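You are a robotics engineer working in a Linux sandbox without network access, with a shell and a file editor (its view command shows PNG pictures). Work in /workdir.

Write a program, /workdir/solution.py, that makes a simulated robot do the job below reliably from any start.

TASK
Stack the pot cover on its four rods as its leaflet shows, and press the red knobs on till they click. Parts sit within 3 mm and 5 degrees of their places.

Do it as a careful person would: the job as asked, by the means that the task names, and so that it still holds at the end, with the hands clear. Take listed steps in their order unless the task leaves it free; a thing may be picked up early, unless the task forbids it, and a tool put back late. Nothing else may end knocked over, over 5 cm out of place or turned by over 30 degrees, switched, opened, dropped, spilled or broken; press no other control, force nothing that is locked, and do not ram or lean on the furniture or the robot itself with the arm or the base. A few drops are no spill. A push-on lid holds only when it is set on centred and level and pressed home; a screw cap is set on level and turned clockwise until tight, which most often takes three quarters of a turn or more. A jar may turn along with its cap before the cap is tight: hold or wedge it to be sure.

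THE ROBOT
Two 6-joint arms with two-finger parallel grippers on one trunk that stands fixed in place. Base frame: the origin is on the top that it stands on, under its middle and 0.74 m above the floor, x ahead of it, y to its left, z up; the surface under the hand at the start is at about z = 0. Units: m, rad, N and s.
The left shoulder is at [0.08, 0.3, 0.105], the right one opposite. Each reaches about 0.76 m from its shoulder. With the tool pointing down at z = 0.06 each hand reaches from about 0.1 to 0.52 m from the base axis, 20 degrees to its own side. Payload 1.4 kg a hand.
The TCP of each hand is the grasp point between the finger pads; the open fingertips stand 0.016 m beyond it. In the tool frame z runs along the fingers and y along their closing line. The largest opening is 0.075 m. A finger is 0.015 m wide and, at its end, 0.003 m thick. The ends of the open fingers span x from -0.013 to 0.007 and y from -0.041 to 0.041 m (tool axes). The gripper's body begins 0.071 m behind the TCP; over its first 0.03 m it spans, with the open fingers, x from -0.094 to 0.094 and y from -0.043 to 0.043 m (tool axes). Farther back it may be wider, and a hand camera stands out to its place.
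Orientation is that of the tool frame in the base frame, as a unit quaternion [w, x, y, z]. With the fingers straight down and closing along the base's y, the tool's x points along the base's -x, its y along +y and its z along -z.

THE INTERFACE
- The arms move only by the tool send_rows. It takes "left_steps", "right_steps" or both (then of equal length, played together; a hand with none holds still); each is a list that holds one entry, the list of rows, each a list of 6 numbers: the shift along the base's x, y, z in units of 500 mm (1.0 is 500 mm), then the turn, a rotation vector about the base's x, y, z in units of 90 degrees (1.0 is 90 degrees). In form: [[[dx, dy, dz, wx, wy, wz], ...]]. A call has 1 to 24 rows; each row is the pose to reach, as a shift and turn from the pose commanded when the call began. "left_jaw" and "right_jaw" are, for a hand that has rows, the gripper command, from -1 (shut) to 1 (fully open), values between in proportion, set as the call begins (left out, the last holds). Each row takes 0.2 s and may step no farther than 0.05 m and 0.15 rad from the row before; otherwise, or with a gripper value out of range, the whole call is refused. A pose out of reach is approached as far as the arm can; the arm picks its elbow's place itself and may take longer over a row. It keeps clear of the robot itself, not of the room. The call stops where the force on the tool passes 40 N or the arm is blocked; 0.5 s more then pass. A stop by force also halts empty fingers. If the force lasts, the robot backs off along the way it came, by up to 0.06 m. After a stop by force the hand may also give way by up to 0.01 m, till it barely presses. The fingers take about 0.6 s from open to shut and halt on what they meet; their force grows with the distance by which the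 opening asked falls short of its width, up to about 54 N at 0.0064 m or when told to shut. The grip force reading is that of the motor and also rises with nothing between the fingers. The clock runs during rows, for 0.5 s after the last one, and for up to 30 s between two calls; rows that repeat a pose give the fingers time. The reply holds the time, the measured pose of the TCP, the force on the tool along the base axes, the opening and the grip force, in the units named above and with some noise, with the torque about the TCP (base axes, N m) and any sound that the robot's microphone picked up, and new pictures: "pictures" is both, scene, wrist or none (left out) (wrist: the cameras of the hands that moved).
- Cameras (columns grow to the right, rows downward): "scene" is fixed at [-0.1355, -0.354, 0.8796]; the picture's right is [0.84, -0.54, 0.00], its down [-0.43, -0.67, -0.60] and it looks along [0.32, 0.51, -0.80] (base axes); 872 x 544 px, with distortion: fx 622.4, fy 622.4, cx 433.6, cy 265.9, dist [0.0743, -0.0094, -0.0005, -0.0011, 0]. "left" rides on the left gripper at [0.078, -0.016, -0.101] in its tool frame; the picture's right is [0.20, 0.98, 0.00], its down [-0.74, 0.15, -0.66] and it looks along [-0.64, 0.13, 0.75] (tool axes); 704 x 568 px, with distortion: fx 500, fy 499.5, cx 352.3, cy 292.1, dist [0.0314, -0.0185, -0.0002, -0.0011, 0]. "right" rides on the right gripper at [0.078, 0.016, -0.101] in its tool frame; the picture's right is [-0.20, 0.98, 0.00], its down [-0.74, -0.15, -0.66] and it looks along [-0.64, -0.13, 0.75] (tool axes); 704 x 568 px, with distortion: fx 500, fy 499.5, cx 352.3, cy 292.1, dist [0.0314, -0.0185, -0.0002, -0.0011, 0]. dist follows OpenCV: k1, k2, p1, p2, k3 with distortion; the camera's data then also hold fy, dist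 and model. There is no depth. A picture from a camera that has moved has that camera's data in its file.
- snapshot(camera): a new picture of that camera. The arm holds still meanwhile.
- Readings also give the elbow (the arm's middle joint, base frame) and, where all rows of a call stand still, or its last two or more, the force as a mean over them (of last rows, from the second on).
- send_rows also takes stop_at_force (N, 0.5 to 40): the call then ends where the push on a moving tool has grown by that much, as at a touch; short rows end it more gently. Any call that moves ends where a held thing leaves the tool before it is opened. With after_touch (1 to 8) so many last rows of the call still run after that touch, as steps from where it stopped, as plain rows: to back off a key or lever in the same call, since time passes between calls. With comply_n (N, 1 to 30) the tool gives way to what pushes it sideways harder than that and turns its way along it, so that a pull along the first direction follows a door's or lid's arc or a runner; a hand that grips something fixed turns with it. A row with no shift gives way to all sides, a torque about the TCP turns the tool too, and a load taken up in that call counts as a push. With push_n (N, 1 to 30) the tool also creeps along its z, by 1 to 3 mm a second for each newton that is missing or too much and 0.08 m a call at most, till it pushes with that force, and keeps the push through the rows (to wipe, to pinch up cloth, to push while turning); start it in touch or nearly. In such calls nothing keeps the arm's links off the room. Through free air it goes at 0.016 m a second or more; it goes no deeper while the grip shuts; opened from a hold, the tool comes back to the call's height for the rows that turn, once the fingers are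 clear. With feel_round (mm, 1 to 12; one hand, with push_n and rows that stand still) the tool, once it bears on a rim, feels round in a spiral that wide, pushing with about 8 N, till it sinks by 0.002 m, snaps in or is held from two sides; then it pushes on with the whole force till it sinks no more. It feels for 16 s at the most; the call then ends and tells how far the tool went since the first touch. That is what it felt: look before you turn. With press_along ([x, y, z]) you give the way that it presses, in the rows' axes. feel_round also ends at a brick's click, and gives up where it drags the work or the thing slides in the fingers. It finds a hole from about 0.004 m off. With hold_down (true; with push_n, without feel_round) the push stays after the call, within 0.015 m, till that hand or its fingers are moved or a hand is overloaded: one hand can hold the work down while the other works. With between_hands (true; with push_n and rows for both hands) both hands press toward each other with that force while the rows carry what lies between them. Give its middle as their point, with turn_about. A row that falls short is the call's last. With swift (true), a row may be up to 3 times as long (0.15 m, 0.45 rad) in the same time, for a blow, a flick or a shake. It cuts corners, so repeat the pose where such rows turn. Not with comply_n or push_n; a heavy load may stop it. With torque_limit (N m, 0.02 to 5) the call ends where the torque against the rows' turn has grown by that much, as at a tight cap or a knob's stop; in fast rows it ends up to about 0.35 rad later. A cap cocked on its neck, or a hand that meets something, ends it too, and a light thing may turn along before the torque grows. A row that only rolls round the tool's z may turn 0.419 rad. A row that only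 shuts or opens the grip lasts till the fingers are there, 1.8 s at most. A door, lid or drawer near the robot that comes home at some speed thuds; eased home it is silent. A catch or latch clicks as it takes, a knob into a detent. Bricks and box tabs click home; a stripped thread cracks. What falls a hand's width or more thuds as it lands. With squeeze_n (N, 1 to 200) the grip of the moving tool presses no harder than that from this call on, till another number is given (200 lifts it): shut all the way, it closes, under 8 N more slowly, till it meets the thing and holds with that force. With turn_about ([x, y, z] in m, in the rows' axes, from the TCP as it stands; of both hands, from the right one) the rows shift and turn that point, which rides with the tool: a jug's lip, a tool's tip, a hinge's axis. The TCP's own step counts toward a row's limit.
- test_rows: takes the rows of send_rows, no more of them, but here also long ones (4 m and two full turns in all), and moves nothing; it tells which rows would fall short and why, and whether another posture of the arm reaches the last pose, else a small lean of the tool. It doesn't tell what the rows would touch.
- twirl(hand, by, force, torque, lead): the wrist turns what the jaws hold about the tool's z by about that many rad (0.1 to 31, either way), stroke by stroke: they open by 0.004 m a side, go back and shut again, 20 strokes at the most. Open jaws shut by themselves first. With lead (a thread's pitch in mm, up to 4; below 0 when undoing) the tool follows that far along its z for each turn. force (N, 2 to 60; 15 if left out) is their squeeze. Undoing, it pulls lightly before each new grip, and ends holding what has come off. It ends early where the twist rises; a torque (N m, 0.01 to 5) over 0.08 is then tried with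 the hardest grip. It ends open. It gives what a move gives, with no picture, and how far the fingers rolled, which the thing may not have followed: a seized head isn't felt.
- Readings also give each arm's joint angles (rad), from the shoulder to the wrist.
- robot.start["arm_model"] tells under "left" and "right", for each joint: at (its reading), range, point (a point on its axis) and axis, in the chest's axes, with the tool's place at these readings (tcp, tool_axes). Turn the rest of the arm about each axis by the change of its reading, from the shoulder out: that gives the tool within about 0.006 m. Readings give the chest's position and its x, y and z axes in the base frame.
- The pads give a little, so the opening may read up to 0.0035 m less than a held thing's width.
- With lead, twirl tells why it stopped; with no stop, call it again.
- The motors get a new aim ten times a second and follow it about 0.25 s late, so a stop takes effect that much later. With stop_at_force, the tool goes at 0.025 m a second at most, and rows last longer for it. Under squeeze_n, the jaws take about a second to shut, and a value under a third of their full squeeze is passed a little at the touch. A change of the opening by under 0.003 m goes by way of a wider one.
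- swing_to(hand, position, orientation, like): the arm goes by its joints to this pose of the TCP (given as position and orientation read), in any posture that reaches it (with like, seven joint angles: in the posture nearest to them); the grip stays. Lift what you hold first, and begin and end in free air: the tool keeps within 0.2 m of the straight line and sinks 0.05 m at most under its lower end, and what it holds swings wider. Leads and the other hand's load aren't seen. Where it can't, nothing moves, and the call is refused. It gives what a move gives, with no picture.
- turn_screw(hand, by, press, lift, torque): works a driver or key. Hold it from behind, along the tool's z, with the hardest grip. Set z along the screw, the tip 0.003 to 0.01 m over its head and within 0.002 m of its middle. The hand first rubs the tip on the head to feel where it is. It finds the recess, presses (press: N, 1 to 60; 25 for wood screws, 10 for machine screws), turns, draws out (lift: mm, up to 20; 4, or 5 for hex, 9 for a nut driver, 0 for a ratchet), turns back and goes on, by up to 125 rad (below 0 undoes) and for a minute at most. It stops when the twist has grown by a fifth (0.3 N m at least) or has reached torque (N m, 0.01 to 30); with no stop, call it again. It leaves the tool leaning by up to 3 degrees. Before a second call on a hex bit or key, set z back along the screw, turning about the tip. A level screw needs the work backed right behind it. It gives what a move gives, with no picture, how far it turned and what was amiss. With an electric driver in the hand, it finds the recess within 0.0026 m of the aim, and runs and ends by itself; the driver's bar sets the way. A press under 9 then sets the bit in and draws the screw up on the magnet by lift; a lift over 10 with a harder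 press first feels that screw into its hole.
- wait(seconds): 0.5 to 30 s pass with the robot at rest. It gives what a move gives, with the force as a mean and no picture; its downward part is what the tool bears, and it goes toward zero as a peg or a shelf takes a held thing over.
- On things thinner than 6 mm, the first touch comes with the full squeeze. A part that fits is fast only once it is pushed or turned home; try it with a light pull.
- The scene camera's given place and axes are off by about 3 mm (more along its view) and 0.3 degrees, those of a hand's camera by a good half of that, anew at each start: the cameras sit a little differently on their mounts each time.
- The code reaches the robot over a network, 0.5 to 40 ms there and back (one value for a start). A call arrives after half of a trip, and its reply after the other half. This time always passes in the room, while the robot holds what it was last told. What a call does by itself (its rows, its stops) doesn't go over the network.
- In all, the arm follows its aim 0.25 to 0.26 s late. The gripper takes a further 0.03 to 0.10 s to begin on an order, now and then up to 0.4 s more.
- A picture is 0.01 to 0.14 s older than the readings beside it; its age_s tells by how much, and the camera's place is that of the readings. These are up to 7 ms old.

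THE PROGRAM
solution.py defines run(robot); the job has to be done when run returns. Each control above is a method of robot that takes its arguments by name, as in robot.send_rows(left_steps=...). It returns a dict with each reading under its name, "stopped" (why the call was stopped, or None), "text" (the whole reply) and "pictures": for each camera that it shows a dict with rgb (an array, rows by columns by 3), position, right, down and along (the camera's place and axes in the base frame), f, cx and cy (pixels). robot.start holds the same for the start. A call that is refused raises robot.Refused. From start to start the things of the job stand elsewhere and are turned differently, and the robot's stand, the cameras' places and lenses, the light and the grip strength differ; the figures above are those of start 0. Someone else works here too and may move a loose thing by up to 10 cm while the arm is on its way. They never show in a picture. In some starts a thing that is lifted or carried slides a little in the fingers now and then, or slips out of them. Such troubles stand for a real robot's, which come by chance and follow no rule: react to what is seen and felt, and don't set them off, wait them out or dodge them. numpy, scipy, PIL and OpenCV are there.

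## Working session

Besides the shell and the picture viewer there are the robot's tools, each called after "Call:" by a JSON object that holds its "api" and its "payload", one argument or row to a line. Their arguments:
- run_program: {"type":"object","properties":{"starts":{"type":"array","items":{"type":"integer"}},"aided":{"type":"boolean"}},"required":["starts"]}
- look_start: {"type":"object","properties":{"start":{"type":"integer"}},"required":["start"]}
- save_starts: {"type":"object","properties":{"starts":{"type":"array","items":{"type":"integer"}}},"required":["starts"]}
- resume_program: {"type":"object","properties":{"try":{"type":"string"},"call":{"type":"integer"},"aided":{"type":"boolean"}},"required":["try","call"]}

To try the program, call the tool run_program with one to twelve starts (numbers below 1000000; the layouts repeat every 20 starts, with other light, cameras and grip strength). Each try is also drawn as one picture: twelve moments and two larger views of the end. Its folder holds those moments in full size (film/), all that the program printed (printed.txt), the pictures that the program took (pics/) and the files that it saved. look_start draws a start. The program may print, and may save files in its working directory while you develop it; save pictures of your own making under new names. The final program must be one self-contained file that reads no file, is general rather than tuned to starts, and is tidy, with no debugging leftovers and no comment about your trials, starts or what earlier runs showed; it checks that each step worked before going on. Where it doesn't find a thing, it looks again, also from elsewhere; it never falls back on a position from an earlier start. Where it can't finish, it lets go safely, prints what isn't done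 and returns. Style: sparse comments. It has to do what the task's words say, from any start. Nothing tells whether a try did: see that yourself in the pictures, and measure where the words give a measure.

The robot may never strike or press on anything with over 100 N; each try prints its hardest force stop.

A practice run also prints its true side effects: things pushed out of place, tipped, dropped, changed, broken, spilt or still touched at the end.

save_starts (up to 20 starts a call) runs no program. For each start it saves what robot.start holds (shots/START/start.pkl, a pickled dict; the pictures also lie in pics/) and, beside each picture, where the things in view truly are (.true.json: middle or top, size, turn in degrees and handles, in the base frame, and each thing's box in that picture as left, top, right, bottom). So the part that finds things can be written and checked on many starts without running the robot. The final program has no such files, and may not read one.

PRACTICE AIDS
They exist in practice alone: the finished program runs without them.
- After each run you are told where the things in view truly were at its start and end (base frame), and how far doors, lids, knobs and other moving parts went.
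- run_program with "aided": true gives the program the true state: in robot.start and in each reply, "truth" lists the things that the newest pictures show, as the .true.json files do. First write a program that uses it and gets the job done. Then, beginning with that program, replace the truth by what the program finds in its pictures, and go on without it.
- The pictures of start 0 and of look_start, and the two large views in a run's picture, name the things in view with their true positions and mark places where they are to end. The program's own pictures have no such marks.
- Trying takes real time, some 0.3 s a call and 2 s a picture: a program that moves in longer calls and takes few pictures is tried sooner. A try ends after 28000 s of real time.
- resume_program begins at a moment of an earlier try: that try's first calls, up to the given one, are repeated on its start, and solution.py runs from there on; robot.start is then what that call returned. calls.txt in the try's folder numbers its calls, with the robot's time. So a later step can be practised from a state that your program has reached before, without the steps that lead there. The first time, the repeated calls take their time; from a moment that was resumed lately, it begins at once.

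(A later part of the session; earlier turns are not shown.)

```bash
cd /workdir && wc -l src/* && ls runs | tail -20 && cat src/00_head.py src/10_geom.py src/20_kin.py src/30_view.py
```

```text
    37 src/00_head.py
    98 src/10_geom.py
   144 src/20_kin.py
   196 src/30_view.py
   125 src/40_floor.py
   388 src/45_parts.py
   130 src/50_world.py
   358 src/60_arm.py
   299 src/70_plan.py
   224 src/75_survey.py
   290 src/80_task.py
  2289 total
014_start22
014_start32
014_start35
014_start38
014_start39
014_start40
014_start44
014_start47
014_start48
014_start51
014_start56
014_start57
015_start35
015_start42
015_start43
015_start46
015_start48
015_start49
015_start53
015_start55
"""Stacks the pot cover: yellow, blue and white slats over the four rods, then the red knobs.

The arms' readings are off by degrees, so each arm is calibrated against the cover's floor
with its own camera. Parts are located by fitting their edges, on the table and in the hand.
Poses are 4 x 4 matrices; units are m, rad and N.
"""
import dataclasses
import functools
import itertools

import cv2
import numpy as np
from scipy import ndimage
from scipy.linalg import block_diag
from scipy.spatial.transform import Rotation

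LAYERS = ('yellow', 'blue', 'white', 'red')
SLAT_HALF = np.array([0.080, 0.014, 0.015])
CHAMFER = 0.001
HOLE_RADIUS = 0.0046
ROD_SPAN = 0.064
ROD_RADIUS = 0.004
ROD_TIP_RADIUS = 0.002
ROD_TOP = 0.131
FLOOR_HALF = 0.080
FLOOR_TOP = 0.0278
GROOVE = 0.0268
BRACKET = (0.0563, 0.0906, 0.020)
BOARD_MIDDLE = np.array([0.045, 0.0])
BOARD_HALF = np.array([0.16, 0.38])
BOARD_TOP = 0.012
TABLE_HALF = 0.67
TABLE_END = 0.44
BOARD_TINT = np.array([1.06, 1.0, 0.98])
CORNERS = np.array([[1, 1], [1, -1], [-1, -1], [-1, 1]])
X, Y, Z = np.eye(3)
DEG = np.pi / 180
# ---------------------------------------------------------------- geometry

def unit(v):
    v = np.asarray(v, float)
    return v / np.maximum(np.linalg.norm(v, axis=-1, keepdims=True), 1e-12)


def shift(v):
    v = np.asarray(v, float)
    T = np.tile(np.eye(4), v.shape[:-1] + (1, 1))
    T[..., :3, 3] = v
    return T


def turn(w):
    w = np.asarray(w, float)
    T = np.tile(np.eye(4), w.shape[:-1] + (1, 1))
    T[..., :3, :3] = Rotation.from_rotvec(w.reshape(-1, 3)).as_matrix().reshape(w.shape + (3,))
    return T


def about(axis, angle):
    K = np.zeros((4, 4))
    K[:3, :3] = [[0, -axis[2], axis[1]], [axis[2], 0, -axis[0]], [-axis[1], axis[0], 0]]
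    angle = np.asarray(angle, float)[..., None, None]
    return np.eye(4) + np.sin(angle) * K + (1 - np.cos(angle)) * (K @ K)


def inv(T):
    return np.linalg.inv(T)


def carry(T, points):
    return np.asarray(points) @ np.swapaxes(T[..., :3, :3], -1, -2) + T[..., None, :3, 3]


def nudged(T, d):
    """T shifted by d[:3] and turned about its own origin by d[3:], in the outer axes."""
    out = turn(d[..., 3:]) @ T
    out[..., :3, 3] = T[..., :3, 3] + d[..., :3]
    return out


def gap(A, B):
    """The nudge that takes A to B."""
    R = B[..., :3, :3] @ np.swapaxes(A[..., :3, :3], -1, -2)
    w = Rotation.from_matrix(R.reshape(-1, 3, 3)).as_rotvec().reshape(R.shape[:-1])
    return np.concatenate([B[..., :3, 3] - A[..., :3, 3], w], -1)


def apart(A, B):
    return np.linalg.norm(A[..., :3, 3] - B[..., :3, 3], axis=-1)


def angle_between(a, b):
    return np.arccos(np.clip(np.sum(unit(a) * unit(b), -1), -1, 1))


class Box:
    def __init__(self, pose, half):
        self.pose = pose
        self.half = np.asarray(half, float)

    @classmethod
    def spanning(cls, low, high, frame=np.eye(4)):
        low, high = np.array(low, float), np.array(high, float)
        return cls(frame @ shift((low + high) / 2), np.abs(high - low) / 2)

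    def corners(self):
        return carry(self.pose, np.array(list(itertools.product((-1, 1), repeat=3))) * self.half)

    def distance(self, points):
        pose = self.pose.astype(points.dtype)
        d = np.abs((points - pose[:3, 3]) @ pose[:3, :3]) - self.half.astype(points.dtype)
        out = np.maximum(d, 0)
        inner = np.maximum(np.maximum(d[..., 0], d[..., 1]), d[..., 2])
        return np.sqrt(np.einsum('...i,...i', out, out)) + np.minimum(inner, 0)


FACES = np.array([[0, 1, 3, 2], [4, 5, 7, 6], [0, 1, 5, 4], [2, 3, 7, 6], [0, 2, 6, 4], [1, 3, 7, 5]])


def hidden_by(solids, eye, points, pad=0.0):
    """Which points lie behind one of the solids, each given by eight corners like a box's."""
    if not len(solids) or not len(points):
        return np.zeros(len(points), bool)
    solids = np.asarray(solids)
    quad = solids[:, FACES]
    normal = unit(np.cross(quad[:, :, 2] - quad[:, :, 0], quad[:, :, 3] - quad[:, :, 1]))
    outward = quad.mean(2) - solids.mean(1)[:, None]
    normal *= np.sign(np.sum(normal * outward, -1))[..., None]
    room = (np.sum(normal * (quad.mean(2) - eye), -1) + pad)[..., None]
    rate = normal @ (points - eye).T
    rate = np.where(np.abs(rate) < 1e-12, 1e-12, rate)
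    enter = np.where(rate < 0, room / rate, -np.inf).max(1)
    leave = np.where(rate > 0, room / rate, np.inf).min(1)
    reach = 1 - 0.001 / np.linalg.norm(points - eye, axis=1)
    return ((enter < leave) & (enter > 0) & (enter < reach)).any(0)
# ---------------------------------------------------------------- kinematics

DOWN = np.diag([-1.0, 1.0, -1.0, 1.0])


class Chain:
    """One arm as its motors know it: heading, three pitches, a sideways lean and a roll."""

    def __init__(self, model, chest):
        used = [0, 1, 3, 4, 5, 6]
        at = np.array(model['at'])[used]
        point = np.array(model['point'])[used] + chest
        way = np.sign(model['axis'][0][2])
        self.sign = np.array([way, 1, 1, 1, -way, -way])
        self.zero = np.array([0, 0, 0, 0, np.pi / 2, 0])
        self.used = used
        self.limits = np.sort((np.array(model['range'])[used].T - self.zero) * self.sign, 0)
        q = (at - self.zero) * self.sign
        self.base = np.r_[point[0, :2], point[1, 2]]
        ahead = np.array([np.cos(q[0]), np.sin(q[0]), 0])
        self.offset = (point[1] - self.base) @ ahead
        fore = point[3] - point[2]
        self.bend = np.arctan2(fore @ ahead, fore[2]) - q[1] - q[2]
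        pitch = q[1:4].sum()
        neck = (point[4] - point[3]) @ (np.sin(pitch) * ahead + np.cos(pitch) * Z)
        self.lengths = np.array([np.linalg.norm(point[2] - point[1]), np.linalg.norm(fore), neck])
        self.tip = np.zeros(3)
        self.tip = carry(inv(self.pose(q)), [np.array(model['tcp']) + chest])[0]

    def angles(self, reading):
        return (np.array(reading)[self.used] - self.zero) * self.sign

    def joints(self, q):
        """Places of the shoulder, the elbow and the two wrist joints."""
        pitch = np.cumsum(q[..., 1:4], -1) + [0, self.bend, 0]
        start = np.zeros(q.shape[:-1] + (1,))
        out = self.offset + np.cumsum(np.concatenate([start, self.lengths * np.sin(pitch)], -1), -1)
        up = np.cumsum(np.concatenate([start, self.lengths * np.cos(pitch)], -1), -1)
        return self.base + np.stack([out * np.cos(q[..., :1]), out * np.sin(q[..., :1]), up], -1)

    def pose(self, q):
        T = (about(Z, q[..., 0]) @ about(Y, q[..., 1:4].sum(-1) - np.pi)
             @ about(X, q[..., 4]) @ about(Z, q[..., 5]) @ DOWN)
        T[..., :3, 3] = self.joints(q)[..., 3, :] + T[..., :3, :3] @ self.tip
        return T

    def solve(self, T):
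        """Joint angles for the poses, and the room left to the nearest limit (below 0: none)."""
        wrist = T[..., :3, 3] - T[..., :3, :3] @ self.tip - self.base
        heading = np.arctan2(wrist[..., 1], wrist[..., 0])
        local = about(Z, -heading) @ T @ DOWN
        up = local[..., :3, 2]
        lean = -np.arcsin(np.clip(up[..., 1], -1, 1))
        pitch = np.arctan2(up[..., 0], up[..., 2]) + np.pi
        roll = np.arctan2(local[..., 1, 0], local[..., 1, 1])
        a, b, c = self.lengths
        radius = np.hypot(wrist[..., 0], wrist[..., 1])
        out = radius - self.offset - c * np.sin(pitch)
        high = wrist[..., 2] - c * np.cos(pitch)
        elbow = np.arccos(np.clip((out ** 2 + high ** 2 - a * a - b * b) / (2 * a * b), -1, 1))
        shoulder = np.arctan2(out, high) - np.arctan2(b * np.sin(elbow), a + b * np.cos(elbow))
        q = np.stack([heading, shoulder, elbow - self.bend,
                      pitch - shoulder - elbow + self.bend, lean, roll], -1)
        room = np.minimum(q - self.limits[0], self.limits[1] - q).min(-1)
        return q, np.minimum.reduce([room, (elbow - 0.45) / 2, 2.5 - elbow, (radius - 0.08) * 5])


class Calibration:
    """Maps joint readings to the true tool pose: zero errors, flex, the stand, the camera's mount."""

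    SPREAD = np.r_[[0.012, 0.015, 0.018, 0.04, 0.045, 0.07], [0.001, 0.03, 0.04, 0.1, 0.1, 0.05],
                   [0.012, 0.008, 0.008], [0.008, 0.015, 0.01], [0.002] * 3, [0.004] * 3]
    SCATTER = np.diag(np.r_[[0.0002] * 3, [0.001] * 3] ** 2)
    PLAY = 0.0018

    def __init__(self, chain):
        self.chain = chain
        self.values = np.zeros(len(self.SPREAD))
        self.cov = np.diag(self.SPREAD ** 2)
        self.mounts = []
        self.given_mount = np.eye(4)
        self.sights = []
        self.lag = 0.0

    def note_turn(self, angle):
        """The first joint bears no weight, so it trails its motor by its play."""
        self.lag = np.clip(self.lag - angle, -self.PLAY, self.PLAY)

    def note_mount(self, mount):
        self.mounts.append(mount)
        self.given_mount = nudged(mount, gap(mount, np.array(self.mounts)).mean(0))

    def tool(self, q, values=None):
        v = self.values if values is None else values
        joints = self.chain.joints(q)
        T = self.chain.pose(q)
        weight = joints[..., 3, :] + 0.05 * T[..., :3, 2] + 0.01 * T[..., :3, 0]
        frame = about(Z, q[..., 0]) @ about(Y, q[..., 1:4].sum(-1) - np.pi)
        axes = np.stack([frame[..., :3, 1]] * 3 + [frame[..., :3, 0], -T[..., :3, 2]], -2)
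        lever = np.cross(axes, weight[..., None, :] - joints[..., [0, 1, 2, 3, 3], :])[..., 2]
        load = np.concatenate([0 * q[..., :1], -lever], -1)
        true = self.chain.pose(q + v[..., :6] + v[..., 6:12] * load + self.lag * np.eye(6)[0])
        return nudged(shift(self.chain.base), v[..., 12:18]) @ shift(-self.chain.base) @ true

    def mount(self, values=None):
        return nudged(self.given_mount, (self.values if values is None else values)[..., 18:24])

    def camera(self, given):
        """True poses of the camera for its given ones, and their derivatives by the values."""
        q = self.chain.solve(given @ inv(self.given_mount))[0][..., None, :]
        v = self.values + np.vstack([0 * self.values, 1e-5 * np.eye(len(self.values))])
        T = self.tool(q, v) @ self.mount(v)
        slope = gap(T[..., :1, :, :], T[..., 1:, :, :]) / 1e-5
        return T[..., 0, :, :], np.swapaxes(slope, -1, -2)

    def scatter(self, slope):
        return self.SCATTER + np.outer(slope[:, 0], slope[:, 0]) * self.PLAY ** 2 / 3

    def expect(self, given):
        pose, slope = self.camera(given)
        return pose, slope @ self.cov @ slope.T + self.scatter(slope)

    def learn(self, given, seen, information):
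        weight = inv(inv(information + np.eye(6)) + self.scatter(self.camera(given)[1]))
        self.sights.append((given, seen, weight, self.lag))
        given, seen, weight, lag = map(np.array, zip(*self.sights))
        trust = np.ones(len(given))
        for step in range(4):
            pose, slope = self.camera(given)
            miss = gap(pose, seen) - slope[..., 0] * (lag - self.lag)[:, None]
            if step:
                trust = 1 / (1 + np.einsum('ni,nij,nj->n', miss, weight, miss) / 20)
            lifted = np.swapaxes(slope, 1, 2) @ weight * trust[:, None, None]
            self.cov = inv((lifted @ slope).sum(0) + np.diag(self.SPREAD ** -2))
            pull = np.einsum('nij,nj->i', lifted, miss) - self.values / self.SPREAD ** 2
            self.values = self.values + self.cov @ pull

    def solve(self, true, passes=2):
        """Joint readings at which the tool truly has these poses, and the room to the limits."""
        wanted, room = self.chain.solve(true)
        q = wanted - self.values[:6]
        for _ in range(passes):
            q = q + np.clip(wanted - self.chain.solve(self.tool(q))[0], -0.2, 0.2)
        return q, np.minimum(room, np.minimum(q - self.chain.limits[0], self.chain.limits[1] - q).min(-1))
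# ---------------------------------------------------------------- pictures and edge fitting

STEP, DARK_LINE, RED_STEP = range(3)


def given_pose(picture):
    u, _, v = np.linalg.svd(np.array([picture['right'], picture['down'], picture['along']]).T)
    T = shift(picture['position'])
    T[:3, :3] = u @ v
    return T


def sample(image, uv, method=cv2.INTER_LINEAR):
    flat = np.clip(uv, -1e4, 1e4).astype(np.float32).reshape(-1, 2)
    padded = np.pad(flat, ((0, 512 - len(flat) % 512), (0, 0))).reshape(-1, 512, 2)
    out = cv2.remap(image, padded, None, method, borderMode=cv2.BORDER_REPLICATE)
    return out.reshape((-1,) + image.shape[2:])[:len(flat)].reshape(uv.shape[:-1] + image.shape[2:])


class View:
    """An undistorted picture, its camera's pose and the robot's solids that stand in the way."""

    def __init__(self, picture, pose, cov, robot):
        self.focal = np.array([picture['f'], picture.get('fy', picture['f'])])
        self.centre = np.array([picture['cx'], picture['cy']])
        rgb = np.asarray(picture['rgb'], np.uint8)
        self.size = np.array(rgb.shape[1::-1])
        K = np.array([[self.focal[0], 0, self.centre[0]], [0, self.focal[1], self.centre[1]], [0, 0, 1]])
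        dist = np.array(picture.get('dist', np.zeros(5)), float)
        maps = cv2.initUndistortRectifyMap(K, dist, None, K, rgb.shape[1::-1], cv2.CV_32FC1)
        flat = cv2.remap(rgb.astype(np.float32), *maps, cv2.INTER_CUBIC, borderMode=cv2.BORDER_REPLICATE)
        self.image = cv2.GaussianBlur(np.clip(flat, 0, 255), (0, 0), 0.7)
        self.colours = self.image
        self.given = given_pose(picture)
        self.pose = self.given if pose is None else pose
        self.cov, self.robot = cov, robot
        self.floor_match = np.nan
        self._directions = None

    @property
    def eye(self):
        return self.pose[:3, 3]

    def project(self, points):
        local = (points - self.eye) @ self.pose[:3, :3]
        return local[..., :2] / np.maximum(local[..., 2:], 1e-3) * self.focal + self.centre

    def rays(self, uv):
        xy = (np.asarray(uv, float) - self.centre) / self.focal
        return unit(np.concatenate([xy, np.ones_like(xy[..., :1])], -1) @ self.pose[:3, :3].T)

    def at_height(self, uv, z):
        ray = self.rays(uv)
        return self.eye + ray * (z - self.eye[2]) / np.minimum(ray[..., 2:], -1e-3)

    def scale(self, point):
        """Pixels per metre at a point."""
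        return self.focal[0] / max((point - self.eye) @ self.pose[:3, 2], 0.03)

    def doubt(self, point):
        """Covariance that the camera's uncertain pose lends to a thing at a point."""
        lever = np.eye(6)
        lever[:3, 3:] = np.cross(np.eye(3), point - self.eye).T
        return lever @ self.cov @ lever.T

    def frames(self, points, border=5):
        uv = self.project(points)
        ahead = (points - self.eye) @ self.pose[:3, 2] > 0.02
        return ahead & ((uv > border) & (uv < self.size - 1 - border)).all(-1)

    def shows(self, points, solids=(), pad=0.002):
        seen = self.frames(points)
        seen[seen] = ~hidden_by(self.robot, self.eye, points[seen], pad)
        seen[seen] = ~hidden_by(solids, self.eye, points[seen])
        return seen

    def normals(self, edges):
        uv = self.project(edges[:, :3])
        along = unit(self.project(edges[:, :3] + 1e-4 * edges[:, 3:6]) - uv)
        return uv, along[:, ::-1] * [1, -1]

    def directions(self):
        """For eight directions, how near each pixel of the halved picture is to such an edge."""
        if self._directions is None:
            small = np.sqrt(cv2.pyrDown(self.image) + 10)
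            gx, gy = (cv2.Sobel(small, cv2.CV_32F, *d) / 8 for d in ((1, 0), (0, 1)))
            xx, yy, xy = (gx * gx).sum(2), (gy * gy).sum(2), (gx * gy).sum(2)
            power = xx + yy + 1e-6
            maps = []
            for a in np.arange(8) * np.pi / 8:
                c, s = np.cos(a), np.sin(a)
                share = (c * c * xx + s * s * yy + 2 * c * s * xy) / power
                edge = (share ** 6 * power / (power + 0.08)).astype(np.float32)
                maps.append(cv2.GaussianBlur(edge, (0, 0), 1.3) - cv2.blur(edge, (21, 21)) / 2)
            self._directions = np.array(maps)
        return self._directions

    def best_shifts(self, edges, reach, count=3):
        """The shifts in the picture, up to reach pixels, that lay the edges best on its own."""
        uv, normal = self.normals(edges)
        r = int(reach / 2) + 1
        maps = np.pad(self.directions(), ((0, 0), (r, r), (r, r)))
        way = np.round(np.arctan2(normal[:, 1], normal[:, 0]) / (np.pi / 8)).astype(int) % 8
        score = np.zeros((2 * r + 1, 2 * r + 1), np.float32)
        for k, (u, v) in zip(way, np.round(uv / 2).astype(int)):
            score += maps[k, v:v + 2 * r + 1, u:u + 2 * r + 1]
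        peaks = np.argwhere(score == ndimage.maximum_filter(score, 5))
        found = [(score[v, u] / len(edges), 2.0 * np.array([u - r, v - r])) for v, u in peaks]
        return sorted(found, key=lambda f: -f[0])[:count]

    def probe(self, edges, reach):
        """Across each edge point: the pixel, the normal, and the offset and strength of the edge found."""
        uv, normal = self.normals(edges)
        s = np.arange(-np.ceil(reach) - 4, np.ceil(reach) + 4.01, 0.5)
        across = uv[:, None] + normal[:, None] * s[:, None]
        along = (normal[:, ::-1] * [1, -1])[:, None]
        profile = sum(sample(self.image, across + k * along, cv2.INTER_CUBIC) for k in (-1, 0, 1)) / 3
        step = np.pad(np.linalg.norm(profile[:, 2:] - profile[:, :-2], axis=2), ((0, 0), (1, 1)))
        line = 10 * ndimage.gaussian_filter1d(profile.sum(2), 3, axis=1, order=2)
        redness = (profile[..., 0] - profile[..., 1]) / (profile[..., 0] + profile[..., 1] + 30)
        change = ndimage.gaussian_filter1d(redness, 3, axis=1, order=1) ** 2
        e = np.choose(edges[:, 6:7].astype(int), [step, line, step * change / (change + 0.007 ** 2)])
        peak = (e >= np.roll(e, 1, 1)) & (e >= np.roll(e, -1, 1)) & (np.abs(s) <= reach)
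        merit = np.sqrt(np.maximum(e, 0)) * peak * np.exp(-0.5 * (s / reach) ** 2)
        i, j = np.arange(len(e)), merit.argmax(1).clip(1, len(s) - 2)
        a, b, c = e[i, j - 1], e[i, j], e[i, j + 1]
        offset = s[j] + np.clip(0.25 * (a - c) / np.minimum(a - 2 * b + c, -1e-6), -0.5, 0.5)
        return uv, normal, offset, np.where(merit[i, j] > 0, b, 0)


def segment(a, b, count, kind=STEP):
    """Edge points as rows of place, direction and kind."""
    a, b = np.array(a, float), np.array(b, float)
    f = (np.arange(count)[:, None] + 0.5) / count
    return np.hstack([a + f * (b - a), np.tile(np.r_[unit(b - a), kind], (count, 1))])


def ring(middle, radius, count):
    a = np.arange(count) * 2 * np.pi / count
    c, s, o = np.cos(a), np.sin(a), 0 * a
    return np.hstack([middle + radius * np.c_[c, s, o], np.c_[-s, c, o, o + STEP]])


def placed(pose, edges):
    return np.hstack([carry(pose, edges[:, :3]), edges[:, 3:6] @ pose[:3, :3].T, edges[:, 6:]])


def edges_in_view(view, outline, pose, solids=()):
    edges = placed(pose, outline(carry(inv(pose), [view.eye])[0]))
    return edges[view.shows(edges[:, :3], solids)], len(edges)


class Fit:
    """A thing's pose fitted to its edges. outline(eye) gives them in the thing's own frame."""

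    def __init__(self, views, outline, pose, prior, cov, reaches, solids=()):
        self.match = self.share = self.count = 0
        self.information = np.zeros((6, 6))
        self.pull = np.zeros(6)
        self.pose = pose
        belief = inv(cov)
        for reach in reaches:
            slopes, offsets, strengths, total = [], [], [], 0
            for view in views:
                edges, count = edges_in_view(view, outline, self.pose, solids)
                total += count
                if len(edges) < 4:
                    continue
                uv, normal, offset, strength = view.probe(edges, reach)
                moved = view.project(edges[:, None, :3] + 1e-5 * np.eye(3)) - uv[:, None]
                slope = np.einsum('nij,nj->ni', moved, normal) / 1e-5
                slopes.append(np.hstack([slope, np.cross(edges[:, :3] - self.pose[:3, 3], slope)]))
                offsets.append(offset)
                strengths.append(strength)
            if not slopes:
                self.match = self.share = self.count = 0
                return
            slope, offset, strength = map(np.concatenate, (slopes, offsets, strengths))
            clear = strength ** 2 / (strength ** 2 + 50)
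            home, d = gap(self.pose, prior), np.zeros(6)
            for width in np.array([0.7, 0.45, 0.3, 0.22, 0.22]) * reach:
                miss = offset - slope @ d
                weight = clear / (1 + (miss / width) ** 2) ** 2 / (2.5 * width) ** 2
                self.information = slope.T @ (slope * weight[:, None])
                d = np.linalg.solve(self.information + belief, slope.T @ (weight * offset) + belief @ home)
            miss = offset - slope @ d
            self.pose = nudged(self.pose, d)
            self.pull = slope.T @ (weight * miss)
            self.match = np.mean(clear * np.exp(-0.5 * (miss / 0.7) ** 2))
            self.count = len(miss)
            self.share = len(miss) / total

    def jolted(self, random, cov, strength):
        """A pose nearby, off mostly in the ways that the edges leave open."""
        scatter = inv(self.information / strength + inv(cov))
        return nudged(self.pose, np.linalg.cholesky(scatter) @ random.normal(size=6))
```

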